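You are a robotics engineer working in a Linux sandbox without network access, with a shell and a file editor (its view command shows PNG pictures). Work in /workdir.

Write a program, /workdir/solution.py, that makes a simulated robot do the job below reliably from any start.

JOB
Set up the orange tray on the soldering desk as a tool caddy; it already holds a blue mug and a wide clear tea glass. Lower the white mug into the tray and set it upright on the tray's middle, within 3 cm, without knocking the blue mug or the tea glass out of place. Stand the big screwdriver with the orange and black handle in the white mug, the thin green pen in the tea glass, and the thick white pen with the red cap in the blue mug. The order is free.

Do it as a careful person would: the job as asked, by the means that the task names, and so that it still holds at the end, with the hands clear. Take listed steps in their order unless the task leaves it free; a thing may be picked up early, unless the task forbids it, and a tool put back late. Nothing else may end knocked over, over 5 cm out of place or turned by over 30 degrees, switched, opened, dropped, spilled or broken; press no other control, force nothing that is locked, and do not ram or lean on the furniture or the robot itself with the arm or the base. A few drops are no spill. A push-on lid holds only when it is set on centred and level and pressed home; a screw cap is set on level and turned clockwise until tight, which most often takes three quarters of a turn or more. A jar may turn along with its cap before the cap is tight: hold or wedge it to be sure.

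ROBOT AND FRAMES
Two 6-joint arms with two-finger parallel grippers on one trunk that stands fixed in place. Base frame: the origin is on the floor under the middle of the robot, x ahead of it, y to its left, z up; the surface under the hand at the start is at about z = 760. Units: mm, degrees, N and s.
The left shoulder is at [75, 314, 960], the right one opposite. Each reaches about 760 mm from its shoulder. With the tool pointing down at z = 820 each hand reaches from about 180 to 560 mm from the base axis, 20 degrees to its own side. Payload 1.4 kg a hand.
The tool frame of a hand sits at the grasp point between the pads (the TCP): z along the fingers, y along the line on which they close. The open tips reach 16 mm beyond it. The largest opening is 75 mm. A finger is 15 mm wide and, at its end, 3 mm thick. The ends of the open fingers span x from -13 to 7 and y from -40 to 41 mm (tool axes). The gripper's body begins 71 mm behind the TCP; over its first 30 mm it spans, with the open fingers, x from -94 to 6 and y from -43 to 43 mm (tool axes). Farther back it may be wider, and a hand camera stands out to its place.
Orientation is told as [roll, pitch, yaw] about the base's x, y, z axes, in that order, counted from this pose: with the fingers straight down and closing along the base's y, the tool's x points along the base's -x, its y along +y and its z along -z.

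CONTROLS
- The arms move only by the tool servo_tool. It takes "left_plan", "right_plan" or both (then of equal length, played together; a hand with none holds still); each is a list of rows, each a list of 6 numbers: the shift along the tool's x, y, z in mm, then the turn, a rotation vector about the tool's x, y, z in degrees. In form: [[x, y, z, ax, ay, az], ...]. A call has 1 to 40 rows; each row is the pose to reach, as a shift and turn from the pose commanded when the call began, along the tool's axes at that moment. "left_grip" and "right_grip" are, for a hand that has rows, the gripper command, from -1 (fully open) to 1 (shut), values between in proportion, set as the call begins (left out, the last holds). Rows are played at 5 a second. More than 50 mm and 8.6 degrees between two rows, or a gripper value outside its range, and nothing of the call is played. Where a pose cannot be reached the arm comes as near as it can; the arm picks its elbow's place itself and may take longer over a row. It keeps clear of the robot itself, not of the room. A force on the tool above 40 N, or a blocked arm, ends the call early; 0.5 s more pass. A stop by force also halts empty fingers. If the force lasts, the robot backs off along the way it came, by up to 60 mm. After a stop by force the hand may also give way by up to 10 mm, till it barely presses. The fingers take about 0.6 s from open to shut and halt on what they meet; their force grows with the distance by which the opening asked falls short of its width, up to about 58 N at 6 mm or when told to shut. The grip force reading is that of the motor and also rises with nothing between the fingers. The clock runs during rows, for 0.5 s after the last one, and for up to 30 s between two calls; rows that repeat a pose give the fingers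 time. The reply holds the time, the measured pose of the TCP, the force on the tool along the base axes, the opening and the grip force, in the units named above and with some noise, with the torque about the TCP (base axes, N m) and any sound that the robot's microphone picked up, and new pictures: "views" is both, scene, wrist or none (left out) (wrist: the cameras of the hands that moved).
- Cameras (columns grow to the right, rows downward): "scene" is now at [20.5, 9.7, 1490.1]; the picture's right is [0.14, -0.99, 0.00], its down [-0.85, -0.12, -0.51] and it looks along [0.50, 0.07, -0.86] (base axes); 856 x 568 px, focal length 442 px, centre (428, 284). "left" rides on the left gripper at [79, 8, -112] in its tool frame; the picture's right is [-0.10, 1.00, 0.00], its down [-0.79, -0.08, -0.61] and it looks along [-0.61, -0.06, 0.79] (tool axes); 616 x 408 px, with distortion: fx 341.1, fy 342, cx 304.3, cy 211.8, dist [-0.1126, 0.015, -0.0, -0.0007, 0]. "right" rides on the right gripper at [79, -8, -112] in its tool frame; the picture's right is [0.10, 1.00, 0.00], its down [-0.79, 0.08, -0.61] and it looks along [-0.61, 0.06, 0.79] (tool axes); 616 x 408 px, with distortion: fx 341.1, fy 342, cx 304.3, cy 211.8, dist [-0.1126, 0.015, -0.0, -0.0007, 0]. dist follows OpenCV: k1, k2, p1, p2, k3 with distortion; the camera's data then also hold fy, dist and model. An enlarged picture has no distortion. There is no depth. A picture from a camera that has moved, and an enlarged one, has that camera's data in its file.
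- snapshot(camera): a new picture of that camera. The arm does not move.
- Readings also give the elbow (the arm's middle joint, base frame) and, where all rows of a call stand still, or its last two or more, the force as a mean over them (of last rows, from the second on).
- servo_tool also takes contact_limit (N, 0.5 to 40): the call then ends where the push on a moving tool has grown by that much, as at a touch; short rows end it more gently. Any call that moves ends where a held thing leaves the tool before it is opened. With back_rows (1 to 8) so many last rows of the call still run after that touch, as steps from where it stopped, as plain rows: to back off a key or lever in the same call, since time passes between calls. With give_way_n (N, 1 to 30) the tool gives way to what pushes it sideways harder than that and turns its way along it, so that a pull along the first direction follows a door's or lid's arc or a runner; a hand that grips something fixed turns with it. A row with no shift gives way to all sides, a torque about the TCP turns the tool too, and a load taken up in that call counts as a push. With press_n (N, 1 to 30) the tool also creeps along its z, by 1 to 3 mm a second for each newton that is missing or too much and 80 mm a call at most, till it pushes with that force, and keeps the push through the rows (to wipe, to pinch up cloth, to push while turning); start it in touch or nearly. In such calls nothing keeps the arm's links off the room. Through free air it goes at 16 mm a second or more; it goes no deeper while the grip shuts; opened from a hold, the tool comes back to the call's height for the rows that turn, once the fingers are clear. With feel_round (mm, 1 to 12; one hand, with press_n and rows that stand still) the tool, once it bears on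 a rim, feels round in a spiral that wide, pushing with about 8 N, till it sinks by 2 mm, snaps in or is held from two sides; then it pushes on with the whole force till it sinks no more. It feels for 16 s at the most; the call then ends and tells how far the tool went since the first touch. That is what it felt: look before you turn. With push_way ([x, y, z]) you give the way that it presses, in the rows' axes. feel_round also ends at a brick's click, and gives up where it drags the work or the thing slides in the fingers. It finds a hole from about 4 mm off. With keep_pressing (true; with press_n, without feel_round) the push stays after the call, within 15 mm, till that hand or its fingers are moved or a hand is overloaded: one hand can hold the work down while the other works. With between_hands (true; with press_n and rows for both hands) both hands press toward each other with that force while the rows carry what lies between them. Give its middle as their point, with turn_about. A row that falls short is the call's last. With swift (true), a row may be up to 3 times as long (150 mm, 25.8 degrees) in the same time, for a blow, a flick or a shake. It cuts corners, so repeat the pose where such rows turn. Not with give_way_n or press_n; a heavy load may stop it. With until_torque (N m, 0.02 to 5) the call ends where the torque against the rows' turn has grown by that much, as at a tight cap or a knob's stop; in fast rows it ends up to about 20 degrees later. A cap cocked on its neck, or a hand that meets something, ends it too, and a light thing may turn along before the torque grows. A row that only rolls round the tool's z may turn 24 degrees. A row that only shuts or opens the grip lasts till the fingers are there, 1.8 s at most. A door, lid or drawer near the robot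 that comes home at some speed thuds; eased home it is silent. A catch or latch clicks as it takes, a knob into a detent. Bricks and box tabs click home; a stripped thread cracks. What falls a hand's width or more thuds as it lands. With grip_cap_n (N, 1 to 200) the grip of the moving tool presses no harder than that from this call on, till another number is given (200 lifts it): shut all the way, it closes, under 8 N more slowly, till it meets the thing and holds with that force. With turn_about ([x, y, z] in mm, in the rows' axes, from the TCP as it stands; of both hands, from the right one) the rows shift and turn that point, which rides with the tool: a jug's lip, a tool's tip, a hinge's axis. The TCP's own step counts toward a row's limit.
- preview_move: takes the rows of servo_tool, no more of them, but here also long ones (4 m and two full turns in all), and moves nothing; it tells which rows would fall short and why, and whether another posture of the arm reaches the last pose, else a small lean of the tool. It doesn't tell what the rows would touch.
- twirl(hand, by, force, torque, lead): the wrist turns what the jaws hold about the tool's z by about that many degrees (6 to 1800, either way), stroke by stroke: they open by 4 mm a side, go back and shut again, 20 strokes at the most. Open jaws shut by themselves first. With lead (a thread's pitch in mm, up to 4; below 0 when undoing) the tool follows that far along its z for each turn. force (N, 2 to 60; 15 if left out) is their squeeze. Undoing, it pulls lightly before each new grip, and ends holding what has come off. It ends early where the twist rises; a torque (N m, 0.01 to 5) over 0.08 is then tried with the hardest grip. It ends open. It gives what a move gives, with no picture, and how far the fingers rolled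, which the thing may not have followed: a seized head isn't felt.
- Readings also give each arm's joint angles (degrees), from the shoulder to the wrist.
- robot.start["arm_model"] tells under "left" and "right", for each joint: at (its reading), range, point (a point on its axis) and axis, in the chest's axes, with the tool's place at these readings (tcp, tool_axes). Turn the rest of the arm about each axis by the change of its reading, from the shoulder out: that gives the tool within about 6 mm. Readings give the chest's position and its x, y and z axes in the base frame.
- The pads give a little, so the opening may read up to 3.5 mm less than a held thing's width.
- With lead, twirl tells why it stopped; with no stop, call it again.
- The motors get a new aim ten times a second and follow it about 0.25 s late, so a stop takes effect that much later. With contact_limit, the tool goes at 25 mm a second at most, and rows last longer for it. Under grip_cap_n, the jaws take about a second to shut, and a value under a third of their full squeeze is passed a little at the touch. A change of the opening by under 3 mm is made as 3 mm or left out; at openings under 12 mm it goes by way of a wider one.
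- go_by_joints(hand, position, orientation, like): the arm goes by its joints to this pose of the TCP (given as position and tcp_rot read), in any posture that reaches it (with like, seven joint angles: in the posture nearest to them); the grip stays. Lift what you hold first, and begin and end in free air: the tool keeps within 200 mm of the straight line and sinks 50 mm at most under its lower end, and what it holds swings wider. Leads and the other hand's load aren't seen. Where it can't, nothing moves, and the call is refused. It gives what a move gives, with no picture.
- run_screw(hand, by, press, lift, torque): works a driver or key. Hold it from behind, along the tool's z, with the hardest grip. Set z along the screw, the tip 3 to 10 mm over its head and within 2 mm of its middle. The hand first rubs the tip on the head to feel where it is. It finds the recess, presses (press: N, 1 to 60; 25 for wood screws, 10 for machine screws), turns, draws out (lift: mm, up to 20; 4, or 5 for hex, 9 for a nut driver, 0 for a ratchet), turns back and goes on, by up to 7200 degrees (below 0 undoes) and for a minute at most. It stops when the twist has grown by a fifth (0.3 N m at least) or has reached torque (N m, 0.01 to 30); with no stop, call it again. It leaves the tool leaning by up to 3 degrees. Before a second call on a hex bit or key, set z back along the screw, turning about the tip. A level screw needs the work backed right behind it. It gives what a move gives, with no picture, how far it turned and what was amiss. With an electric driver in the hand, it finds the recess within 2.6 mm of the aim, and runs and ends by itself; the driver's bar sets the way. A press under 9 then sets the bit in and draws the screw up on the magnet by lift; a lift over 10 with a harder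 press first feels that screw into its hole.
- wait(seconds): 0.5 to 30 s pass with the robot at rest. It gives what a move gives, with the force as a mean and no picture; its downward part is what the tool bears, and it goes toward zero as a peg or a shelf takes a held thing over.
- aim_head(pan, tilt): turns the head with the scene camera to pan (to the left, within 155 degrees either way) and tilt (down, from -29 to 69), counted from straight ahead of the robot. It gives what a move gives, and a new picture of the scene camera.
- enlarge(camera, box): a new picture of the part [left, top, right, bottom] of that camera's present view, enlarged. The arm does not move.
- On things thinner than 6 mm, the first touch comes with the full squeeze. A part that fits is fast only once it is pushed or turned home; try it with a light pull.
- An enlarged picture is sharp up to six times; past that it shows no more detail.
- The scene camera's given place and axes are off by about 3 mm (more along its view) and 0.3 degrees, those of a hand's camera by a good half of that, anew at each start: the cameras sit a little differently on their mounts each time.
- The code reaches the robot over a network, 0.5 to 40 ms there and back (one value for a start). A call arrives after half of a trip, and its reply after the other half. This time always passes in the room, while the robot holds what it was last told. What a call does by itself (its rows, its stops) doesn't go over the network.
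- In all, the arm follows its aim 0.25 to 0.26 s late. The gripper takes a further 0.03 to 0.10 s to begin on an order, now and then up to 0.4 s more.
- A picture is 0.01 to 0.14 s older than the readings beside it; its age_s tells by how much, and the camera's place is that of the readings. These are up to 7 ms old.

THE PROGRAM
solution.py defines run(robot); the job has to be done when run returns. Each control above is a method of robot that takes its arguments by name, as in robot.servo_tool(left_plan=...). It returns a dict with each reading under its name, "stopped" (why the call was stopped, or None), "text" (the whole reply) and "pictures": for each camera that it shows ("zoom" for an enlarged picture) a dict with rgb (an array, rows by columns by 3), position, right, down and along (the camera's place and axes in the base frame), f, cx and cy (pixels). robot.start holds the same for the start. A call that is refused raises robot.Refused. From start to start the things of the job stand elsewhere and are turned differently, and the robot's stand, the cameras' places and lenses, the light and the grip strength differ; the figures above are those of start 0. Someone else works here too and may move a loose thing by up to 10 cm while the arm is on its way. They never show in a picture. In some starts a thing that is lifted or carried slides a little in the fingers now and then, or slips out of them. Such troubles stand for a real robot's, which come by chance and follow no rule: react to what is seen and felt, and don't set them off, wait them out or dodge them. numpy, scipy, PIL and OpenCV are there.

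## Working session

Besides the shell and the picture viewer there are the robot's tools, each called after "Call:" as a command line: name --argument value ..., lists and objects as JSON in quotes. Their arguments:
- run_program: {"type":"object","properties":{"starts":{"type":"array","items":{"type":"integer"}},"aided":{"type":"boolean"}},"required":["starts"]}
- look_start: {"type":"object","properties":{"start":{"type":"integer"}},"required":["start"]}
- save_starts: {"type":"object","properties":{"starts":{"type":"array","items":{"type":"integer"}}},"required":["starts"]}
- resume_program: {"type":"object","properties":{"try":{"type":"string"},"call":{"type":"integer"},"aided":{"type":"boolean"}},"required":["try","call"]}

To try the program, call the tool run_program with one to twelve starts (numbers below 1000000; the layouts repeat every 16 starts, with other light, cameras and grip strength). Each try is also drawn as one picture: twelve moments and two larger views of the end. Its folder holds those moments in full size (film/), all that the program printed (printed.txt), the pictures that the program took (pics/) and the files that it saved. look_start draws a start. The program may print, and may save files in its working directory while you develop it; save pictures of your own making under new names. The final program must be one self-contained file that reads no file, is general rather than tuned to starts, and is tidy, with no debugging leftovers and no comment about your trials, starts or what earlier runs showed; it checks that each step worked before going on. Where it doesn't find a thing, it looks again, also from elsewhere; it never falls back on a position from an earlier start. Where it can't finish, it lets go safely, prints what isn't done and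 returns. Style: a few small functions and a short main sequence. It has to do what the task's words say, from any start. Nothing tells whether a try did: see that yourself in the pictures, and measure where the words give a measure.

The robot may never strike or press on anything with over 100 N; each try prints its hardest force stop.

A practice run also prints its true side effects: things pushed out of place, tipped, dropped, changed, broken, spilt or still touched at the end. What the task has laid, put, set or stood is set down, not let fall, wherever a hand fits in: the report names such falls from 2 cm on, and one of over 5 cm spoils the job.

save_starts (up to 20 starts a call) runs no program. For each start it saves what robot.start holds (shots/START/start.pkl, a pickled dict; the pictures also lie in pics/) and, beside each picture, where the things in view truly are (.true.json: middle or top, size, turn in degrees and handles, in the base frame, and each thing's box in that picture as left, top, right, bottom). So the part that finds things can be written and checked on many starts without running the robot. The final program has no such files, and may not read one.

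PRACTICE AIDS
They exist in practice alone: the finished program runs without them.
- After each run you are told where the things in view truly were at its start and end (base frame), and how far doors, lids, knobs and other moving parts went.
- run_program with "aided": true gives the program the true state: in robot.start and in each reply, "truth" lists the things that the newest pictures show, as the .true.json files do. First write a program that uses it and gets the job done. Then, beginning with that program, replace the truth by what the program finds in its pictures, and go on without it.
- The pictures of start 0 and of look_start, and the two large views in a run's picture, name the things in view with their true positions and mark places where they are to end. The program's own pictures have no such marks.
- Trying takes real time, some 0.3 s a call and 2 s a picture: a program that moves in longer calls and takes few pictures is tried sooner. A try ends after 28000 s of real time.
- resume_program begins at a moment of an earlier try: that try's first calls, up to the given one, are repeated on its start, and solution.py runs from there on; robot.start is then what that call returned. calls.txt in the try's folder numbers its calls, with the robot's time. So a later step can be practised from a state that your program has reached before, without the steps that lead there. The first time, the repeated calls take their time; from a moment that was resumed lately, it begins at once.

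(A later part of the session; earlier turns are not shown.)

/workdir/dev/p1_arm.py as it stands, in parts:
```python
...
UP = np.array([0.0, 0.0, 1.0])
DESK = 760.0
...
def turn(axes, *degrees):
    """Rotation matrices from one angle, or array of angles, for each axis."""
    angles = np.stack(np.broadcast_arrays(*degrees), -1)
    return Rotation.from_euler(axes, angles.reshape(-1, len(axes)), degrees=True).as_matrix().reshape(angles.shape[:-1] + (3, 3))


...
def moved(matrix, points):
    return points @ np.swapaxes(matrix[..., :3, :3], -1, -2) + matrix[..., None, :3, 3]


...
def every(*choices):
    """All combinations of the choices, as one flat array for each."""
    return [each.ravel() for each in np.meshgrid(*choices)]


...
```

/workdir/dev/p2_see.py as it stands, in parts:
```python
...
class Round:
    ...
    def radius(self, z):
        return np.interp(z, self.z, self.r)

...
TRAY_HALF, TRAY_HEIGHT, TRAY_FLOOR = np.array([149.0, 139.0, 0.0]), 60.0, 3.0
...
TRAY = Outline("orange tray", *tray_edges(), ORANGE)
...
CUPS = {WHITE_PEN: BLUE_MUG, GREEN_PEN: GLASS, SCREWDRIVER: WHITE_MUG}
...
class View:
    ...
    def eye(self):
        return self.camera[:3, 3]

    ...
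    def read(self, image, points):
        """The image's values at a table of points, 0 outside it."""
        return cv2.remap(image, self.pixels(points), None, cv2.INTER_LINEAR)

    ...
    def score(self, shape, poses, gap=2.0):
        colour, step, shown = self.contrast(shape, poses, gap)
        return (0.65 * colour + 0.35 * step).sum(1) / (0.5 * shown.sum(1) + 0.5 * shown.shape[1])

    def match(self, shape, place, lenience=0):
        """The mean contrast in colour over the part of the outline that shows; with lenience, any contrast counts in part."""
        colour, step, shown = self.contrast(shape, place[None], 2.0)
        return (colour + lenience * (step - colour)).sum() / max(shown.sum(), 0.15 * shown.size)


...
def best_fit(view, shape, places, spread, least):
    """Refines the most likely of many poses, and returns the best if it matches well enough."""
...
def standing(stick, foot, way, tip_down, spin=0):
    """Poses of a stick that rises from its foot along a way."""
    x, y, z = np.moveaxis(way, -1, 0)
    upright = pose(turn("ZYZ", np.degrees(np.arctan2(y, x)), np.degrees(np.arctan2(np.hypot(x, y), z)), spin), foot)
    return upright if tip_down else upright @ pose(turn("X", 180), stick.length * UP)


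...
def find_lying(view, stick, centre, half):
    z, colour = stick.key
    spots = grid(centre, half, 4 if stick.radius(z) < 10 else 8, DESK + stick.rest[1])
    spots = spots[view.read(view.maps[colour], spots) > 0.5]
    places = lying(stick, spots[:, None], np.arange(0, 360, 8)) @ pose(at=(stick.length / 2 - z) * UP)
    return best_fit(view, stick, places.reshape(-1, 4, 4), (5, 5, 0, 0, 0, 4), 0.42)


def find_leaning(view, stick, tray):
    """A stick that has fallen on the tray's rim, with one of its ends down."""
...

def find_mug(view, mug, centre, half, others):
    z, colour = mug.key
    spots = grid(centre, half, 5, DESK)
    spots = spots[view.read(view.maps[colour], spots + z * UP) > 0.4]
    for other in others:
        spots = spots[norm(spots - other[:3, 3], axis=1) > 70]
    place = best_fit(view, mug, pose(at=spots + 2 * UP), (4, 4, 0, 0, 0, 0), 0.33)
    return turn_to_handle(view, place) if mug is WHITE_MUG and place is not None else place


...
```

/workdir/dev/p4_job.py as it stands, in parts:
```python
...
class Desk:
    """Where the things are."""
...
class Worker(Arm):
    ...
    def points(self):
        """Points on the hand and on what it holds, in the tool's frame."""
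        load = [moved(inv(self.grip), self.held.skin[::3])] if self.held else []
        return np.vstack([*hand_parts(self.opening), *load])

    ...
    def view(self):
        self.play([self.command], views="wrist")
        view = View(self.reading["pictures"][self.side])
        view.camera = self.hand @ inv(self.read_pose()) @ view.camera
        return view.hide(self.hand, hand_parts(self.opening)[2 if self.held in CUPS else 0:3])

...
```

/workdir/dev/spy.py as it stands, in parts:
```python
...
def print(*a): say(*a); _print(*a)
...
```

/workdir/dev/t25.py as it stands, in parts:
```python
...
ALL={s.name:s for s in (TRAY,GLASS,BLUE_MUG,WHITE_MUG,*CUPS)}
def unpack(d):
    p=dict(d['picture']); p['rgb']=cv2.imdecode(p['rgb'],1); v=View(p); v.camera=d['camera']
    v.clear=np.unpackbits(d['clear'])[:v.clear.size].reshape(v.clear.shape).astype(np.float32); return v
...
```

```bash
cd /workdir/dev; for f in p1_arm p2_see p3_plan p4_job; do diff old5/$f.py $f.py; done; cat t33.py; cat spy.py; cat drops.py; cat build.sh
```

```text
1a2,3
> from collections import namedtuple
> 
272a273,283
> def find_leaning(view, stick, tray):
>     """A stick that has fallen on the tray's rim, with one of its ends down."""
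>     z, colour = stick.key
>     way = turn("ZY", *every(np.arange(0, 360, 8), np.arange(50, 76, 5)))[:, :, 2]
>     rim = moved(tray, TRAY.points[TRAY.points[:, 2] > 0])[:, None] + stick.radius(stick.length / 3) * UP
>     feet = rim - way / way[:, 2:] * (rim[..., 2:] - DESK - 0.7 * np.mean(stick.rest))
>     places = np.vstack([standing(stick, feet, way, tip_down, 180) for tip_down in (True, False)])
>     places = places[view.read(view.maps[colour], places[..., :3, 3] + z * places[..., :3, 2]) > 0.5]
>     return best_fit(view, stick, places, (4, 4, 1, 3, 3, 3), 0.42)
> 
> 
6,10c6
< 
< 
< def spread_for(shape):
<     """How wide the fingers open round a thing."""
<     return 40 if shape is WHITE_MUG else 2 * shape.r.max() + 25
---
> Plan = namedtuple("Plan", "merit grip opening goals", defaults=(-100, None, None, None))
14c10
<     """Hand poses in the mug's frame that pinch its wall beside the handle, and what speaks against each.
---
>     """Hand poses in the mug's frame that pinch its wall beside the handle, the opening, and what speaks against each.
20c16
<     return grips, np.abs(tilt - 25) / 5 + (50 - depth) / 3 + 20 * toward_edge
---
>     return grips, 40, np.abs(tilt - 25) / 5 + (50 - depth) / 3 + 20 * toward_edge
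23,28c19,25
< def stick_grips(stick, *spots):
<     """Hand poses in a lying stick's frame that hold it at spots on its axis, best the first, with the fingertips on the desk,
<     and what speaks against each."""
<     z, pitch, side, way = every(spots, np.arange(-42, 43, 6), np.arange(-24, 25, 4), (0, 180))
<     height = np.interp(z, (0, stick.length), stick.rest)
<     bite = (height - (spread_for(stick) / 2 + 3) * np.abs(np.sin(np.radians(side)))) / np.cos(np.radians(side))
---
> def stick_grips(stick, place, z, play, cost):
>     """Hand poses in a stick's frame that hold it at z with the fingertips on the desk, the opening, which is wider than
>     the stick by the play, and what speaks against each."""
>     pitch, side, way = every(np.arange(-42, 43, 6), np.arange(-40, 41, 4), (0, 180))
>     spot, width = place[:3, 3] + z * place[:3, 2], 2 * stick.radius(z)
>     level, height = pose(turn("ZYZ", heading_of(place[:3, 2]), 90, 180), spot), spot[2] - DESK
>     bite = (height - (width / 2 + play / 2 + 3) * np.abs(np.sin(np.radians(side)))) / np.cos(np.radians(side))
30,33c27,31
<     grips = pose(turn("ZY", side, -90) @ turn("ZY", way, pitch), z[:, None] * UP) @ pose(at=(depth - 16)[:, None] * UP)
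<     costs = 8 * (1 - bite / height) + np.interp(np.abs(pitch), (0, 30, 42), (0, 1, 45)) + np.abs(z - spots[0]) / 4
<     fit = (bite > 0.4 * height) & (stick.radius(z) > 4)
<     return grips[fit], costs[fit]
---
>     grips = inv(place) @ level @ pose(turn("ZY", side, -90) @ turn("ZY", way, pitch)) @ pose(at=(depth - 16)[:, None] * UP)
>     fingers = moved(grips, np.vstack(hand_parts(width)[:2]))
>     fouls = (norm(fingers[..., :2], axis=-1) < stick.radius(fingers[..., 2]) - 3).any(1)
>     fit = (bite > 0.4 * height) & (depth < 36) & ~fouls
>     return grips[fit], width + play, cost + (8 * (1 - bite / height) + np.interp(np.abs(pitch), (0, 30, 42), (0, 1, 45)))[fit]
73c71
<         self.opening = 12 if shape is WHITE_MUG else spread_for(shape) - 10
---
>         self.opening = 12 if shape is WHITE_MUG else 2 * shape.r.max() + 15
108,109c106,107
< def choose_grip(arm, desk, shape, grips, costs, goals):
<     """The merit of the best grip that suits both where the thing is and where it goes, and that grip.
---
> def choose_grip(arm, desk, shape, grips, opening, costs, goals, best):
>     """The plan whose grip best suits both where the thing is and where it goes, if it beats the best so far.
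111a110,111
>     if len(grips) == 0:
>         return best
113,116c113,115
<     costs = costs + 12 * np.maximum(failures - 1, 0)
<     clearance = np.min([room.round_hand(hands, spread_for(shape) - closed) for closed in (0, 25)], axis=0)
<     merits = worth(4 * arm.margin(raised(hands, 15))) + worth(clearance, least=4) - costs
<     best = (-100, None)
---
>     merits = worth(4 * arm.margin(raised(hands, 15))) - costs - 12 * np.maximum(failures - 1, 0)
>     hopeful = merits > best.merit
>     merits[hopeful] += worth(np.minimum(*(room.round_hand(hands[hopeful], each) for each in (opening, opening - 25))), least=4)
118,120c117,119
<         if merits[i] > best[0]:
<             merit = merits[i] + goals.rate(arm, room, grips[i], best[0] - merits[i]).max()
<             best = max(best, (merit, grips[i]), key=lambda each: each[0])
---
>         if merits[i] > best.merit:
>             merit = merits[i] + goals.rate(arm, room, grips[i], best.merit - merits[i]).max()
>             best = Plan(merit, grips[i], opening, goals) if merit > best.merit else best
125d123
<     """The grip on the white mug and its goals."""
127c125
<     return choose_grip(arm, desk, WHITE_MUG, *rim_grips(desk.places[WHITE_MUG]), goals)[1], goals
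---
>     return choose_grip(arm, desk, WHITE_MUG, *rim_grips(desk.places[WHITE_MUG]), goals, Plan())
131,132c129,131
<     """The grip on a stick and its goals: in its cup or, where it lies too awkwardly for that, first elsewhere on the desk."""
<     plans = []
---
>     """Straight into its cup or, where the stick lies too awkwardly for that, first to a free place on the desk.
>     For that any spot on it will do, and in a tight corner a narrow opening."""
>     place, direct, detour = desk.places[stick], Plan(), Plan()
135,143c134,140
<         grips, costs = stick_grips(stick, z)
<         plans.append((*choose_grip(arm, desk, stick, grips, costs + (0 if tip_down else 4), goals), goals))
<     merit, grip, goals = max(plans, key=lambda plan: plan[0])
<     if grip is None or merit < -35 and stick not in desk.laid_anew:
<         free = goals_on_desk(arm, desk.room(stick), stick, desk.front)
<         _, handy = choose_grip(arm, desk, stick, *stick_grips(stick, stick.key[0], *np.arange(20, stick.length - 12, 15)), free)
<         if handy is not None:
<             return handy, free
<     return grip, goals
---
>         direct = choose_grip(arm, desk, stick, *stick_grips(stick, place, z, 25, 0 if tip_down else 4), goals, direct)
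>     if direct.merit <= (detour.merit if stick in desk.laid_anew else -35):
>         goals = goals_on_desk(arm, desk.room(stick), stick, desk.front)
>         for z, play in zip(*every((stick.key[0], *np.arange(20, stick.length - 12, 15)), (25, 12))):
>             cost = abs(z - stick.key[0]) / 5 + 25 - play
>             detour = choose_grip(arm, desk, stick, *stick_grips(stick, place, z, play, cost), goals, detour)
>     return direct if detour.grip is None else detour
6c6
<     return abs(place[2, 2]) > 0.5
---
>     return abs(place[2, 2]) > 0.72
28c28,29
<         """The poses in which a picture may show a thing: round a point, or in its cup once it has been brought there."""
---
>         """Yields the poses in which a picture may show a thing, each with a head start.  A stick lies round the centre,
>         leans on the tray's rim if it has fallen, or stands in its cup, where less shows of it, if it was brought there."""
31,37c32,42
<             return [find_glass(view, self.places[TRAY])]
<         if shape not in CUPS:
<             return [find_mug(view, shape, centre, (170, 210), cups.values())]
<         for mug in cups.keys() - {GLASS}:
<             view.hide_wall(cups[mug])
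<         may_stand = shape in self.offered and CUPS[shape] in cups and norm(cups[CUPS[shape]][:3, 3] - centre) < 200
<         return [find_lying(view, shape, centre, (280, 230)), find_standing(view, shape, cups[CUPS[shape]]) if may_stand else None]
---
>             yield find_glass(view, self.places[TRAY]), 0
>         elif shape not in CUPS:
>             yield find_mug(view, shape, centre, (170, 210), cups.values()), 0
>         else:
>             for mug in cups.keys() - {GLASS}:
>                 view.hide_wall(cups[mug])
>             yield find_lying(view, shape, centre, (280, 230)), 0
>             if shape in dict(self.failed_grips):
>                 yield find_leaning(view, shape, self.places[TRAY]), -0.06
>             if shape in self.offered and CUPS[shape] in cups and norm(cups[CUPS[shape]][:3, 3] - centre) < 200:
>                 yield find_standing(view, shape, cups[CUPS[shape]]), 0.15
40,42c45,47
<         """Notes where the pictures show a thing best.  Less shows of a stick that stands, so that gets a head start."""
<         fits = [(view.score(shape, place[None])[0] + 0.15 * is_upright(place), place)
<                 for view, centre in looks for place in self.locate(shape, view, centre) if place is not None]
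---
>         """Notes where the pictures show a thing best."""
>         fits = [(view.score(shape, place[None])[0] + head_start, place)
>                 for view, centre in looks for place, head_start in self.locate(shape, view, centre) if place is not None]
187c192
<     def take(self, shape, grip):
---
>     def take(self, shape, grip, opening):
189c194
<         self.set_opening(spread_for(shape))
---
>         self.set_opening(opening)
191c196
<         self.travel(self.within_reach(self.desk.room(shape).above_things(over, spread_for(shape))))
---
>         self.travel(self.within_reach(self.desk.room(shape).above_things(over, opening)))
269c274
<     grip, goals = plan_stick(arm, desk, shape) if shape in CUPS else plan_mug(arm, desk)
---
>     _, grip, opening, goals = plan_stick(arm, desk, shape) if shape in CUPS else plan_mug(arm, desk)
273c278
<     arm.take(shape, grip)
---
>     arm.take(shape, grip, opening)
# lying vs leaning fit after each harness drop
import sys,re,glob
exec(open('t25.py').read().split("if __name__")[0]); ims=[]
for f in sorted(glob.glob(f'../runs/{sys.argv[1]}_start*/log.pkl')):
    C={c['n']:c for c in pickle.load(open(f,'rb'))[1] if c['kind']=='survey'}
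    for l in open(f.replace('log.pkl','trace.txt')):
        m=re.match(r'\[(\d+) t\d+\] LANDED (.*?) (\[.*?\]) tray',l)
        if not m: continue
        c=C[int(m[1])]; s=ALL[m[2]]; T=np.array(eval(m[3])); tray=c['places']['orange tray']
        if abs(T[1]-tray[1,3])>260 or T[2]<700: continue
        V=[unpack(v) for v in c['views'][1:3]]; out=[]
        for fn in (lambda v,k:find_lying(v,s,tray[:3,3]+(0,-340*k,0),(280,230)),lambda v,k:find_leaning(v,s,tray)):
            F=[(v.score(s,p[None])[0],p,k) for k,v in enumerate(V) for p in [fn(v,k)] if p is not None]
            out.append(max(F,key=lambda x:x[0]) if F else (0,None,0))
        d=lambda p:'-' if p is None else (moved(p,np.array([[0,0,s.length/2]]))[0]-T).round().astype(int).tolist()
        flag='LEAN' if out[1][0]-.06>out[0][0] else ''
        print(f.split('/')[2],m[1],m[2][:5],'z',T[2],f'{out[0][0]:.2f}',d(out[0][1]),f'{out[1][0]:.2f}',d(out[1][1]),flag,flush=True) if flag or T[2]>780 or out[1][0]>out[0][0]-.1 else 0


# ======== DEV ONLY ========
import pickle, time, traceback, sys, resource
np.set_printoptions(precision=1, suppress=True, linewidth=200)
LOG, SHOTS, STATE = [], [], {'n': 0, 'truth': None, 't': 0}
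class Spy:
    def __init__(s, r): s._r = r; s.start = r.start; s.Refused = r.Refused
    def __getattr__(s, k):
        def call(**a):
            rep = getattr(s._r, k)(**a); STATE['n'] += 1; STATE['t'] = rep.get('t', STATE['t'])
            if rep.get('truth'): STATE['truth'] = rep['truth']; STATE['alltruth'] = STATE.get('alltruth', [])[-200:] + rep['truth']
            if rep.get('heard'): print('SOUND', rep['heard'])
            for x in rep:
                if 'out of reach' in x: say('SHORT', rep[x][:110])
            if rep.get('stopped'): say('STOPPED', rep['stopped'])
            LOG.append((k, a, {x: y for x, y in rep.items() if x not in ('pictures', 'truth', 'text')}))
            return rep
        return call
OUT = open('trace.txt', 'w')
def say(*a): _print(f"[{STATE['n']} t{STATE['t']:.0f}]", *a, file=OUT, flush=True)
_print = print
def print(*a): say(*a); _print(*a)
def overlay(tag, view, items):
    im = view.picture['rgb'].copy()
    im[view.clear < .5] = im[view.clear < .5] // 4 * 3 + np.uint8((0, 0, 50))
    for shape, place, *col in items:
        if place is None: continue
        for u, v in view.pixels(shape.outline(place[None], view.eye, 0.01)[0][0]):
            if abs(u) < 5000 and abs(v) < 5000: cv2.circle(im, (int(u * 16), int(v * 16)), 22, col[0] if col else (0, 255, 255), -1, cv2.LINE_AA, 4)
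    im = cv2.resize(im, (616, 408), interpolation=cv2.INTER_AREA)
    cv2.putText(im, f"{STATE['n']} {tag}", (4, 16), 0, .55, (0, 0, 0), 3); cv2.putText(im, f"{STATE['n']} {tag}", (4, 16), 0, .55, (255, 255, 0), 1)
    SHOTS.append(cv2.imencode('.jpg', im[..., ::-1])[1])
VIEWS, CASES = [], []
def pack(v): return dict(picture={k: (cv2.imencode('.png', x)[1] if k == 'rgb' else x) for k, x in v.picture.items()}, camera=v.camera, clear=np.packbits(v.clear > .5))
def wrap(cls, name, after, before=None, views=False):
    f = getattr(cls, name)
    def g(self, *a, **k):
        if views: VIEWS.clear()
        pre = before(self, *a, **k) if before else None; r = None; ok = False
        try:
            r = f(self, *a, **k); ok = True
            return r
        finally:
            try: after(self, pre, r if ok else 'FAILED', list(VIEWS), *a, **k)
            except Exception: traceback.print_exc(file=sys.stdout)
            if views: VIEWS.clear()
    setattr(cls, name, g)
_vi = View.__init__
def _init(self, *a, **k): _vi(self, *a, **k); VIEWS.append(self)
View.__init__ = _init
NAMES = {'orange tray': 'dispatch tray', 'tea glass': 'tea glass', 'screwdriver': 'cross screwdriver', 'green pen': 'pen', 'white pen': 'flux pen', 'white mug': 'mug', 'blue mug': 'mug'}
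def case(kind, views, **k): CASES.append(dict(kind=kind, n=STATE['n'], views=[pack(v) for v in views], truth=STATE['truth'], **k))
def named(P): return {s.name: p for s, p in P.items()}
def centre_of(s, p): return moved(p, np.array([(18, 0, 47.5) if s is WHITE_MUG else (0, 0, s.length / 2)]))[0]
def a_survey(d, pre, r, V, *a, **k):
    case('survey', V, places=named(d.places), clutter=d.clutter, front=d.front)
    say('survey', r if r is not None else '', f'front {d.front:.0f}', '|'.join(f"{s.name.split()[-1][:3] if s in (TRAY, GLASS, SCREWDRIVER) else s.name[0] + s.name[-3:]} {middle(s, p).round(0).astype(int).tolist()} {heading_of(p[:3, 2] if s in CUPS else p[:3, 0]):.0f} m{max(v.match(s, p) for v in V[1:]):.2f}".replace(', ', ',') for s, p in d.places.items()))
    for v in V[1:3]:
        overlay('survey', v, list(d.places.items()) + ([(HANDLE, d.places[WHITE_MUG])] if WHITE_MUG in d.places else []))
wrap(Desk, 'survey', a_survey, views=True)
def recam(v, arm): v.camera = arm.hand @ inv(arm.read_pose()) @ pose(np.array([v.picture[k] for k in ('right', 'down', 'along')]).T, v.picture['position'])
def a_cal(arm, pre, r, V):
    if not V: return
    P = arm.desk.places; v = V[-1]; case('calibrate', V, places=named(P), side=arm.side, read=arm.read_pose(), hand=arm.hand)
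    recam(v, arm)
    say('calibrate', arm.side, arm.offsets[3:], arm.bias, 'err', arm.hand[:3, 3] - arm.read_pose()[:3, 3], [f'{v.match(s, P[s]):.2f}' for s in (TRAY, GLASS, BLUE_MUG) if s in P]); overlay('calibrate', v, list(P.items()))
wrap(Worker, 'calibrate', a_cal, views=True)
def a_sight(arm, pre, r, V, shape, *a, **k):
    P = arm.desk.places; v = V[-1]; case('sight', V, shape=shape.name, before=pre[1], after=P.get(shape), hand0=pre[0], hand=arm.hand, args=a, opening=arm.opening, read=arm.read_pose(), side=arm.side, shift=arm.shift.copy())
    recam(v, arm); seen = refine(v, shape, P[shape], (3, 3, 6, 0, 0, 1))
    say('sight', shape.name, r if r is not None else '', 'shift', arm.shift, f'turn {to_row(P[shape] @ inv(pre[1]))[5]:.1f} m{v.match(shape, seen):.2f} dz {(seen - P[shape])[2, 3]:.1f}')
    overlay('sight', v, [(shape, seen)])
wrap(Worker, 'sight', a_sight, lambda arm, shape, *a, **k: (arm.hand, arm.desk.places[shape]), views=True)
def a_hold(arm, pre, r, V, *a, **k):
    shape = pre[2]
    if len(V) < 2: return
    case('hold', V, shape=shape.name, hand0=pre[0], grip0=pre[1], hand=arm.hand, grip=arm.grip, opening=arm.opening, places=named(arm.desk.places), read=arm.read_pose(), side=arm.side, shift=arm.shift.copy())
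    recam(V[0], arm); place = arm.hand @ inv(arm.grip); mid = centre_of(shape, place)
    T = [np.array(t['centre']) - mid for t in STATE['truth'] or [] if t['name'] == NAMES[shape.name] and 'centre' in t]
    say('hold', shape.name, r if isinstance(r, str) else f'{r:.0f}', 'in hand', to_row(inv(arm.grip) @ pre[1]), 'shift', arm.shift, *[f'{v.match(shape, place):.2f}/{v.contrast(shape, place[None], 2.)[2].mean():.1f}' for v in V], 'w', arm.opening, 'err', min(T, key=norm).round() if T else '')
    for v in V: overlay('hold', v, [(shape, place)])
wrap(Worker, 'check_hold', a_hold, lambda arm, *a, **k: (arm.hand, arm.grip, arm.held), views=True)
def a_lower(arm, pre, r, V, goal, *a, **k):
    say('lower ->', r if isinstance(r, str) else round(r), 'off', (arm.hand - goal)[:2, 3], 'rot', to_row(inv(goal) @ arm.hand)[3:], 'z', pre[1], [round(l[2][arm.side + '_position'][2]) for l in LOG[pre[0]:]], 'F', [l[2][arm.side + '_wrist_force'][2] for l in LOG[pre[0]:]])
wrap(Arm, 'lower', a_lower, lambda arm, *a, **k: (len(LOG), round(arm.read_pose()[2, 3])))
wrap(Arm, 'set_opening', lambda arm, pre, r, V, w, **k: w == 0 and say('shut ->', arm.opening))
wrap(Arm, 'settle', lambda arm, pre, r, V, goal, *a, **k: (r or norm((arm.hand - goal)[:3, 3] * (1, 1, .4)) > 4) and say('settle', r, len(LOG) - pre, (arm.hand - goal)[:3, 3]), lambda *a, **k: len(LOG))
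wrap(Worker, 'take', lambda *a, **k: None, lambda arm, shape, grip, o: say('TAKE', shape.name, arm.side, f'open {o:.0f} joints', arm.angles_for(arm.desk.places[shape] @ grip).round(), 'grip', grip[:3, 3].round(), grip[:3, 2].round(2) * 100))
wrap(Worker, 'let_go', lambda *a, **k: None, lambda arm: say('LET GO joints', arm.joints(arm.hand).round(), arm.hand[:3, 3].round(), f'tilt {np.degrees(np.arccos(-arm.hand[2, 2])):.0f}'))
def a_look(d, pre, r, V, shape, looks):
    if len(looks) == 1 and 'dist' in looks[0][0].picture:
        say('search', shape.name, d.places[shape][:3, 3] if shape in d.places else None); case('search', [looks[0][0]], shape=shape.name, places=named(d.places), spot=looks[0][1]); overlay('search', looks[0][0], list(d.places.items())); VIEWS.clear()
wrap(Desk, 'look_for', a_look)
_run = run
def run(robot):
    t0 = time.process_time()
    try: _run(Spy(robot))
    except Exception: traceback.print_exc(file=sys.stdout)
    say('cpu', round(time.process_time() - t0), 'MB', resource.getrusage(0).ru_maxrss // 1024)
    pickle.dump((LOG, CASES), open('log.pkl', 'wb'))
    for i in range(0, len(SHOTS), 9):
        ims = [cv2.imdecode(s, 1) for s in SHOTS[i:i + 9]]; ims += [ims[0] * 0] * (-len(ims) % 3)
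        cv2.imwrite(f'sheet{i // 9}.jpg', np.vstack([np.hstack(ims[k:k + 3]) for k in range(0, len(ims), 3)]))

# ======== DEV ONLY: deliberate drops ========
DROPS, RNG = {}, np.random.default_rng()
_play, _travel = Worker.play, Worker.travel
def travel(self, goal):
    self.carrying = self.held in CUPS and DROPS.get(self.held, 0) < 2
    try: _travel(self, goal)
    finally: self.carrying = False
def play(self, commands, **o):
    if getattr(self, 'carrying', False):
        c = np.array(commands); far = norm(c[:, :3, 3] - (self.origin @ self.grip)[:3, 3], axis=1) > RNG.uniform(90, 300)
        if far.any():
            k = max(far.argmax(), 1); DROPS[self.held] = DROPS.get(self.held, 0) + 1
            _play(self, c[:k]); say('DROP', self.held.name, 'from', middle(self.held, self.hand @ inv(self.grip)).round(), 'origin', middle(self.held, self.origin).round())
            STATE['dropped'] = self.held; self.held = None
            _play(self, c[k - 1:k + 2], **{self.side + '_grip': -0.3})
            raise Setback('test drop')
    _play(self, commands, **o)
Worker.play, Worker.travel = play, travel
def a_landed(d, *a, **k):
    s = STATE.pop('dropped', None)
    if s:
        T = [t for t in STATE['alltruth'] if t['name'] == NAMES[s.name]]
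        say('LANDED', s.name, T[-1]['centre'] if T else None, 'tray', d.places[TRAY][:2, 3].round(), 'seen', middle(s, d.places[s]).round() if s in d.places else None)
wrap(Desk, 'survey', a_landed, lambda *a: STATE.update(alltruth=[]))
#!/bin/bash
# build.sh [dev [extra.py]]
cd /workdir/dev; cat p1_arm.py p2_see.py p3_plan.py p4_job.py > ../solution.py
[ "$1" = dev ] && cat spy.py $2 >> ../solution.py
python -c "exec(open('/workdir/solution.py').read())" && wc -l ../solution.py; rm -f trace.txt ../trace.txt
```

```bash
cd /workdir; cat runs/028_start48/printed.txt | head -40; sed -n 135,160p runs/028_start48/calls.txt | cut -c1-200; ls runs/028_start48 runs/028_start48/pics | head -80
```

```text
Setback: stopped in row 23 (right hand): the held thing left the tool; the commanded pose is now the measured one
Setback: no grip on the screwdriver can be reached
Setback: no grip on the screwdriver can be reached
Setback: no grip on the screwdriver can be reached
Setback: no grip on the screwdriver can be reached
Setback: no grip on the screwdriver can be reached
Setback: no grip on the screwdriver can be reached
Setback: no grip on the screwdriver can be reached
Not in place: screwdriver
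135 319.1 s servo_tool
136 321.4 s servo_tool
137 323.7 s servo_tool
138 324.5 s servo_tool
139 326.9 s servo_tool
140 329.3 s servo_tool
141 330.0 s servo_tool
142 330.1 s enlarge
143 336.8 s servo_tool
144 344.6 s servo_tool
145 345.6 s aim_head
146 346.2 s enlarge
147 346.3 s enlarge
148 346.4 s enlarge
149 353.9 s aim_head
150 354.6 s enlarge
151 354.7 s enlarge
152 354.8 s enlarge
153 361.9 s aim_head
154 362.5 s enlarge
155 362.6 s enlarge
156 362.7 s enlarge
157 370.5 s aim_head
158 371.2 s enlarge
159 371.3 s enlarge
160 371.4 s enlarge
runs/028_start48:
calls.txt
film
film.png
pics
printed.txt
solution.py

runs/028_start48/pics:
000_left.json
000_left.png
000_right.json
000_right.png
000_scene.json
000_scene.png
007_scene.json
007_scene.png
008_zoom.json
008_zoom.png
009_zoom.json
009_zoom.png
010_zoom.json
010_zoom.png
013_left.json
013_left.png
017_left.json
017_left.png
020_left.json
020_left.png
027_left.json
027_left.png
028_zoom.json
028_zoom.png
031_left.json
031_left.png
032_zoom.json
032_zoom.png
046_scene.json
046_scene.png
047_zoom.json
047_zoom.png
048_zoom.json
048_zoom.png
049_zoom.json
049_zoom.png
052_right.json
052_right.png
056_right.json
056_right.png
058_right.json
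058_right.png
063_right.json
063_right.png
067_right.json
067_right.png
068_zoom.json
068_zoom.png
071_right.json
071_right.png
072_zoom.json
072_zoom.png
087_scene.json
087_scene.png
088_zoom.json
088_zoom.png
089_zoom.json
089_zoom.png
090_zoom.json
090_zoom.png
094_right.json
094_right.png
097_right.json
097_right.png
102_right.json
102_right.png
105_right.json
105_right.png
106_zoom.json
106_zoom.png
109_right.json
```

```bash
cd /workdir/dev; export OPENBLAS_NUM_THREADS=1; cat t25.py | head -30; cat > t34.py <<'E'
# lying vs leaning fit after each harness drop, with wall crossing of the lying fit
import sys,re,glob
exec(open('t25.py').read().split("if __name__")[0]); ims=[]
for f in sorted(glob.glob(f'../runs/{sys.argv[1]}_start*/log.pkl')):
    C={c['n']:c for c in pickle.load(open(f,'rb'))[1] if c['kind']=='survey'}
    for l in open(f.replace('log.pkl','trace.txt')):
        m=re.match(r'\[(\d+) t\d+\] LANDED (.*?) (\[.*?\]) tray',l)
        if not m: continue
        c=C[int(m[1])]; s=ALL[m[2]]; T=np.array(eval(m[3])); tray=c['places']['orange tray']
        if abs(T[1]-tray[1,3])>260 or T[2]<700: continue
        V=[unpack(v) for v in c['views'][1:3]]; out=[]
        for fn in (lambda v,k:find_lying(v,s,tray[:3,3]+(0,-340*k,0),(280,230)),lambda v,k:find_leaning(v,s,tray)):
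            F=[(v.score(s,p[None])[0],p,k) for k,v in enumerate(V) for p in [fn(v,k)] if p is not None]
            out.append(max(F,key=lambda x:x[0]) if F else (0,None,0))
        d=lambda p:'-' if p is None else (moved(p,np.array([[0,0,s.length/2]]))[0]-T).round().astype(int).tolist()
        ends=lambda p:'-' if p is None else (np.abs(moved(inv(tray)@p,np.array([[0,0,0],[0,0,s.length]])))-TRAY_HALF)[:,:2].max(1).round()
        flag='LEAN' if out[1][0]-.06>out[0][0] else ''
        print(f.split('/')[2],m[1],m[2][:5],'z',T[2],f'{out[0][0]:.2f}',d(out[0][1]),ends(out[0][1]),f'{out[1][0]:.2f}',d(out[1][1]),ends(out[1][1]),flag,flush=True) if flag or T[2]>780 or out[1][0]>out[0][0]-.1 else 0
E
(python t34.py 025 > o1.txt 2>&1 &) ; timeout 560 python t34.py 026; cat o1.txt
```

```text
import pickle, glob, numpy as np, sys, time
src=''.join(open(f).read() for f in ('p1_arm.py','p2_see.py')); exec(src)
np.set_printoptions(precision=1, suppress=True, linewidth=200)
ALL={s.name:s for s in (TRAY,GLASS,BLUE_MUG,WHITE_MUG,*CUPS)}
def unpack(d):
    p=dict(d['picture']); p['rgb']=cv2.imdecode(p['rgb'],1); v=View(p); v.camera=d['camera']
    v.clear=np.unpackbits(d['clear'])[:v.clear.size].reshape(v.clear.shape).astype(np.float32); return v
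def draw(v,items,tag):
    im=v.picture['rgb'].copy()
    for s,p in items:
        for u,w in v.pixels(s.outline(p[None],v.eye,0.01)[0][0]):
            if abs(u)<5000 and abs(w)<5000: cv2.circle(im,(int(u*16),int(w*16)),22,(0,255,255),-1,cv2.LINE_AA,4)
    cv2.putText(im,tag,(4,400),0,.6,(255,255,0),2); return cv2.resize(im,(616,408))[...,::-1]
def cases(f,kind): return [c for c in pickle.load(open(f,'rb'))[1] if c['kind']==kind]
def cam(v,c,hand): return hand@inv(c['read'])@pose(np.array([v.picture[k] for k in ('right','down','along')]).T,v.picture['position'])
if __name__=='__main__':
    ims=[]
    for run in sys.argv[1:]:
        for c in cases(f'../runs/{run}/log.pkl','calibrate'):
            v=unpack(c['views'][0]); v.camera=cam(v,c,c['hand'])
            ims.append(draw(v,[(ALL[k],p) for k,p in c['places'].items()],run+c['side']))
    cv2.imwrite('../pics/a.png',np.vstack([np.hstack(ims[i:i+2]) for i in range(0,len(ims),2)]))
026_start11 71 white z 769.0 0.85 [-5, 2, -2] [ 40. 108.] 0.76 [-16, 4, 23] [ 44. 100.] 
026_start11 93 white z 769.0 0.83 [-4, 1, -2] [26. 92.] 0.84 [-15, 4, 18] [25. 88.] 
026_start11 142 green z 765.0 0.87 [-7, 2, 0] [147.  25.] 0.86 [-24, 6, 23] [140.  23.] 
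026_start11 211 screw z 815.0 0.72 [30, -6, -45] [127.  26.] 0.84 [4, 2, -15] [129. -36.] LEAN
026_start13 61 white z 768.0 0.83 [14, -3, 0] [67. 56.] 0.74 [12, -1, 14] [60. 57.] 
026_start13 82 white z 769.0 0.00 - - 0.00 - - 
026_start13 119 green z 768.0 0.77 [19, -4, -3] [52. 79.] 0.75 [2, 1, 15] [48. 74.] 
026_start13 145 green z 770.0 0.75 [23, -4, -5] [48. 69.] 0.90 [4, 0, 18] [42. 65.] LEAN
026_start13 195 screw z 768.0 0.61 [22, -6, 2] [  7. 189.] 0.70 [5, 0, 19] [  1. 182.] LEAN
026_start14 160 green z 764.0 0.90 [3, 4, 1] [124.  46.] 0.88 [-9, 9, 19] [119.  42.] 
026_start14 210 screw z 816.0 0.59 [41, -4, -46] [ 36. 117.] 0.83 [13, -2, -15] [-41. 110.] LEAN
026_start2 166 green z 765.0 0.90 [-2, 1, 0] [135.   5.] 0.88 [-24, 5, 30] [128.   2.] 
026_start4 134 green z 764.0 0.90 [1, -6, 1] [165.  26.] 0.89 [-18, 3, 31] [155.  19.] 
026_start4 155 green z 765.0 0.79 [0, -6, 0] [121.   2.] 0.72 [-13, -4, 22] [111.   9.] 
026_start4 249 screw z 775.0 0.80 [2, -9, -5] [15. 72.] 0.83 [-11, -6, 12] [12. 68.] 
026_start9 62 white z 769.0 0.84 [2, -7, -2] [  7. 116.] 0.85 [-14, -5, 22] [  9. 109.] 
026_start9 83 white z 767.0 0.87 [2, -8, 0] [ 28. 156.] 0.77 [-13, -5, 20] [ 35. 145.] 
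026_start9 139 green z 764.0 0.88 [1, -5, 1] [44. 60.] 0.86 [-7, -2, 16] [41. 57.] 
025_start13 84 white z 767.0 0.88 [16, -3, 0] [169.  41.] 0.80 [1, 13, 25] [144.  34.] 
025_start13 155 green z 766.0 0.75 [15, -2, -1] [ 7. 30.] 0.67 [23, -2, 22] [31.  7.] 
025_start13 188 screw z 768.0 0.63 [20, -5, 2] [ 14. 197.] 0.74 [4, 0, 19] [  9. 192.] LEAN
025_start3 61 white z 767.0 0.84 [2, 0, 0] [ 35. 152.] 0.80 [-11, 5, 20] [ 29. 149.] 
025_start3 81 white z 767.0 0.81 [2, -1, 0] [ 17. 135.] 0.76 [-16, 5, 25] [ 12. 130.] 
025_start3 202 screw z 768.0 0.80 [4, -2, 2] [  9. 159.] 0.83 [-10, 2, 20] [  6. 154.] 
025_start4 131 green z 765.0 0.82 [1, -7, 0] [148.  13.] 0.79 [-18, 0, 29] [141.   6.] 
025_start4 151 green z 766.0 0.90 [-1, -7, -1] [137.   8.] 0.86 [-20, -1, 29] [128.   5.] 
025_start4 193 screw z 773.0 0.75 [5, -5, -3] [  6. 106.] 0.76 [-10, -1, 13] [ 3. 90.] 
025_start7 81 white z 767.0 0.91 [1, -3, 0] [139.  11.] 0.87 [-16, 13, 25] [110.   7.] 
025_start7 217 screw z 771.0 0.80 [4, -1, -1] [ 18. 131.] 0.86 [-7, 2, 15] [ 15. 127.] LEAN
025_start8 61 white z 767.0 0.84 [2, -2, 0] [ 72. 152.] 0.86 [-4, -1, 14] [ 73. 149.] 
025_start8 149 green z 764.0 0.89 [4, -2, 1] [131.   2.] 0.85 [-16, 4, 35] [125.  -4.] 
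025_start8 169 green z 765.0 0.90 [2, -1, 0] [48. 90.] 0.91 [-9, 2, 17] [45. 87.] 
025_start8 190 screw z 813.0 0.65 [36, 0, -43] [-73.  93.] 0.78 [5, 0, -2] [-82.  40.] LEAN
025_start9 139 green z 766.0 0.81 [2, -6, -1] [145.   3.] 0.71 [-15, -2, 28] [132.   9.] 
025_start9 232 screw z 773.0 0.81 [7, -5, -3] [ 11. 125.] 0.81 [-6, -1, 14] [  8. 122.] 
```

```bash
cd /workdir/dev; export OPENBLAS_NUM_THREADS=1; python - <<'E'
s=open('p2_see.py').read()
old=s[s.index('def find_leaning'):s.index('def find_mug')]
new='''def find_leaning(view, stick, tray):
    """A stick that has fallen across the tray's rim, with one of its ends down."""
    z, colour = stick.key
    way = turn("ZY", *every(np.arange(0, 360, 8), np.arange(50, 76, 5)))[:, :, 2]
    rim = moved(tray, TRAY.points[TRAY.points[:, 2] > 0])[:, None] + stick.radius(stick.length / 3) * UP
    feet = rim - way / way[:, 2:] * (rim[..., 2:] - DESK - 0.7 * np.mean(stick.rest))
    places = np.vstack([standing(stick, feet, way, tip_down, 180) for tip_down in (True, False)])
    outside = (np.abs(moved(inv(tray) @ places, np.outer((0, stick.length), UP))) - TRAY_HALF)[..., :2].max(-1)
    shows = view.read(view.maps[colour], places[..., :3, 3] + z * places[..., :3, 2]) > 0.5
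    return best_fit(view, stick, places[shows & (outside.min(-1) < -20) & (outside.max(-1) > 20)], (4, 4, 1, 3, 3, 3), 0.42)


'''
open('p2_see.py','w').write(s.replace(old,new))
E
cat > resume.py <<'E'

# ======== DEV ONLY: resumed state ========
_desk = Desk.__init__
def _resumed(self, robot):
    _desk(self, robot); self.offered = set(CUPS); self.failed_grips = [(s, np.eye(4)) for s in CUPS]
Desk.__init__ = _resumed
E
(python t34.py 025 > o1.txt 2>&1 &) ; timeout 560 python t34.py 026; sleep 20; cat o1.txt
```

```text
026_start11 211 screw z 815.0 0.72 [30, -6, -45] [127.  26.] 0.84 [4, 2, -15] [129. -36.] LEAN
026_start13 82 white z 769.0 0.00 - - 0.00 - - 
026_start14 210 screw z 816.0 0.59 [41, -4, -46] [ 36. 117.] 0.82 [2, 0, -2] [-55. 106.] LEAN
026_start4 249 screw z 775.0 0.80 [2, -9, -5] [15. 72.] 0.81 [-16, -4, 18] [ 9. 67.] 
026_start9 159 green z 769.0 0.77 [5, -6, -4] [-6. -8.] 0.77 [-30, 2, 36] [ 12. -23.] 
025_start4 193 screw z 773.0 0.75 [5, -5, -3] [  6. 106.] 0.72 [-15, 0, 20] [ 0. 85.] 
025_start8 149 green z 764.0 0.89 [4, -2, 1] [131.   2.] 0.85 [-19, 5, 40] [124.  -4.] 
025_start8 190 screw z 813.0 0.65 [36, 0, -43] [-73.  93.] 0.78 [5, 0, -2] [-82.  40.] LEAN
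```

```bash
cd /workdir/dev; export OPENBLAS_NUM_THREADS=1; ./build.sh dev resume.py
```

```text
1099 ../solution.py
```

Call:
resume_program --try "028_start48" --call 148 --aided true

```text
start 48: the program ran to its end; ended at 550 s after 84 calls; force stops 0; side effects: none; picture: runs/029_start48/film.png
truly, at the start (base frame, mm): mug middle [496.0, 386.0, 807.0], turned 0.0 degrees; dispatch tray top [495.0, 101.0, 763.0], turned -90.0 degrees; pen middle [467.0, -289.0, 765.0], turned 130.0 degrees; tea glass middle [504.0, 2.0, 809.0], turned -90.0 degrees; cross screwdriver middle [581.0, -108.0, 775.0], turned -5.0 degrees; flux pen middle [384.0, -132.0, 767.0], turned -54.0 degrees; mug middle [513.0, 198.0, 810.0], turned 0.0 degrees; cracked ballast board middle [450.0, -450.0, 772.0], turned -90.0 degrees; desk spares drawer middle [488.0, -500.0, 659.0], slid to 0.0 (shut 0.0, open 312.0); new lamp module middle [450.0, -600.0, 790.0], turned -90.0 degrees; white projector lens shutter middle [742.0, -346.0, 815.0], slid to 0.0 (shut 0.0, open 66.0); brass wool pot middle [645.0, 450.0, 769.0], turned -90.0 degrees; multimeter range dial middle [705.0, -520.0, 806.0], turned to 0.0 degrees (shut 0.0, open 120.0); white projector focus dial middle [800.0, -340.0, 868.0], turned to 0.0 degrees (shut 0.0, open 120.0); soldering iron power switch middle [650.0, 760.0, 788.0], turned to -7.0 degrees (shut -7.0, open 7.0); iron cord switch middle [650.0, 760.0, 772.0], turned -90.0 degrees
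truly, at the end (base frame, mm): mug middle [498.0, 88.0, 810.0], turned -45.0 degrees; pen middle [497.0, 15.0, 831.0], turned -81.0 degrees; tea glass middle [504.0, 5.0, 809.0], turned -90.0 degrees; cross screwdriver middle [518.0, 120.0, 859.0], turned -156.0 degrees; flux pen middle [502.0, 204.0, 834.0], turned 17.0 degrees; mug middle [513.0, 198.0, 810.0], turned 0.0 degrees; new lamp module middle [450.0, -600.0, 790.0], turned -90.0 degrees; cracked ballast board middle [450.0, -450.0, 772.0], turned -90.0 degrees; desk spares drawer middle [488.0, -500.0, 659.0], slid to 0.0 (shut 0.0, open 312.0)
truly, parts that move: desk spares drawer slides from 0 (shut) to 312 (open) mm: 0 at the start, 0 to 0 on the way, 0 at the end; white projector lens shutter slides from 0 (shut) to 66 (open) mm: 0 at the start, 0 to 0 on the way, 0 at the end; multimeter range dial turns from 0 (shut) to 120 (open) degrees: 0 at the start, 0 to 0 on the way, 0 at the end; white projector focus dial turns from 0 (shut) to 120 (open) degrees: 0 at the start, 0 to 0 on the way, 0 at the end; soldering iron power switch turns from -7 (shut) to 7 (open) degrees: -7 at the start, -7 to -7 on the way, -7 at the end; white projector lamp cover turns from 0 (shut) to 105 (open) degrees: -0 at the start, -0 to -0 on the way, -0 at the end; air conditioner remote battery lid turns from 0 (shut) to 105 (open) degrees: -0 at the start, -0 to -0 on the way, -0 at the end; solder spool reel turns from 0 (shut) to 360 (open) degrees: 0 at the start, 0 to 0 on the way, 0 at the end
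Setback: stopped in row 7 (right hand): the held thing left the tool; the commanded pose is now the measured one
Not in place: nothing
```

```bash
cd /workdir; cut -c1-220 runs/029_start48/trace.txt
```

```text
[6 t350] survey  front 340 tra [491,104,775] 0 m0.49|gla [500,8,809] 0 m0.88|bmug [495,203,810] 0 m0.55|wmug [486,104,810] -44 m0.89|wpen [513,213,827] -159 m0.53|gpen [498,22,831] 96 m0.59|scr [491,-66,772] 4 m0.71
[8 t369] calibrate right [ 1.4 -1.7 -1.7] [-0.9 10.6 -2. ] err [-0.8  2.1 -3. ] ['0.40', '0.68', '0.55']
[8 t369] TAKE screwdriver right open 30 joints [ 25.  36. 108.   7.   7.  27.] grip [12.  3. 90.] [-90. -25.  36.]
[11 t378] sight screwdriver  shift [ 0.6 10.5 -2. ] turn 1.2 m0.54 dz 6.1
[14 t381] sight screwdriver  shift [ 1.2  6.8 -2. ] turn -1.3 m0.50 dz 0.8
[17 t388] lower -> -2 off [0.7 0.1] rot [-0.8 -0.5 -1.2] z 831 [800, 785, 785] F [1.7, 6.2, 6.9]
[18 t389] sight screwdriver  shift [-3.4  4.7  0.1] turn -0.5 m0.39 dz 0.8
[19 t392] shut -> 4.9
[22 t395] hold screwdriver 3 in hand [-0.6  1.4 -0.5 -0.4  0.8  0.9] shift [-2.1  6.1  1.9] 0.25/0.9 0.83/0.5 w 4.9 err [ 3. -6. -6.]
[25 t402] hold screwdriver 2 in hand [ 0.7  0.8 -0.2 -0.1 -0.5  0.4] shift [4.8 9.4 1.1] 0.26/0.9 0.93/0.8 w 4.9 err [ 5. -5. -5.]
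[29 t411] lower -> 0 off [0.5 0.3] rot [ 0.4 -0.6 -0.1] z 830 [798, 782, 782] F [1.0, 3.3, 3.5]
[29 t411] LET GO joints [ 10.  46.  88.  56.  27. -78.] [ 426. -198.  782.] tilt 29
[37 t427] survey  front 340 tra [491,104,775] 0 m0.49|wpen [515,214,828] -158 m0.58|gpen [498,22,831] 96 m0.59|gla [500,8,809] 0 m0.88|bmug [495,203,810] 0 m0.55|wmug [486,104,810] -44 m0.89|scr [430,-154,772] 87 m0.78
[37 t427] TAKE screwdriver right open 58 joints [ 29.  34. 107.  24.   0. -57.] grip [ 10.  -2. 154.] [-98.  21.   6.]
[40 t447] sight screwdriver  shift [ 5.1 10.1 -2. ] turn -0.2 m0.79 dz -0.3
[43 t451] sight screwdriver  shift [ 4.   8.2 -2. ] turn -0.1 m0.82 dz 1.5
[46 t459] lower -> -1 off [ 0.5 -0.1] rot [ 0.6 -0.4 -0.2] z 830 [798, 784, 783] F [3.1, 5.7, 5.8]
[47 t460] sight screwdriver  shift [ 3.2  6.9 -1.1] turn -0.6 m0.60 dz 0.4
[48 t462] shut -> 33.2
[49 t464] STOPPED stopped in row 7 (right hand): the held thing left the tool; the commanded pose is now the measured one
[49 t464] Setback: stopped in row 7 (right hand): the held thing left the tool; the commanded pose is now the measured one
[55 t477] survey  front 340 tra [491,104,775] 0 m0.49|wpen [515,214,828] -158 m0.58|gpen [498,22,831] 96 m0.59|gla [500,8,809] 0 m0.88|bmug [495,203,810] 0 m0.55|wmug [486,104,810] -44 m0.89|scr [429,-152,772] 78 m0.75
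[55 t477] TAKE screwdriver right open 58 joints [ 26.  43.  91.  40.   6. -50.] grip [  4.  -0. 155.] [-100.    0.    6.]
[58 t494] sight screwdriver  shift [ 4.7  8.5 -2. ] turn -0.1 m0.79 dz -0.6
[60 t497] sight screwdriver  shift [ 3.7  5.7 -2. ] turn -0.2 m0.82 dz 2.6
[63 t505] lower -> -1 off [-0.3  0.2] rot [-0.2 -0.4 -0.5] z 822 [794, 777, 777] F [2.7, 5.1, 5.4]
[64 t506] sight screwdriver  shift [ 3.5  5.1 -0.9] turn 0.3 m0.59 dz 0.1
[65 t508] shut -> 32.9
[68 t511] hold screwdriver 5 in hand [ 0.9  0.8 -0.6 -0.2  0.9 -1.6] shift [ 3.6  5.1 -2.1] 0.52/0.7 0.91/0.6 w 32.9 err [ 2. -3. -4.]
[71 t520] hold screwdriver 4 in hand [ 0.   0.7 -0.6 -0.2 -1.2 -1.6] shift [-3.9  6.  -6.3] 0.54/0.7 0.84/0.4 w 32.9 err [ 5. -0. -1.]
[76 t534] lower -> 4 off [1.6 1.9] rot [-0.7 -3.7  0.3] z 1038 [986, 941, 924, 925] F [0.9, 1.3, 2.2, 4.1]
[76 t534] LET GO joints [ 41.  42.  93. -27.   3.   9.] [523. 125. 913.] tilt 72
[84 t550] survey  front 340 tra [491,104,775] 0 m0.49|wpen [515,214,828] -158 m0.59|gpen [498,22,831] 96 m0.59|gla [500,8,809] 0 m0.88|bmug [495,203,810] 0 m0.55|wmug [485,104,810] -44 m0.83|scr [529,131,886] 23 m0.78
[84 t550] Not in place: nothing
[84 t550] cpu 49 MB 260
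```

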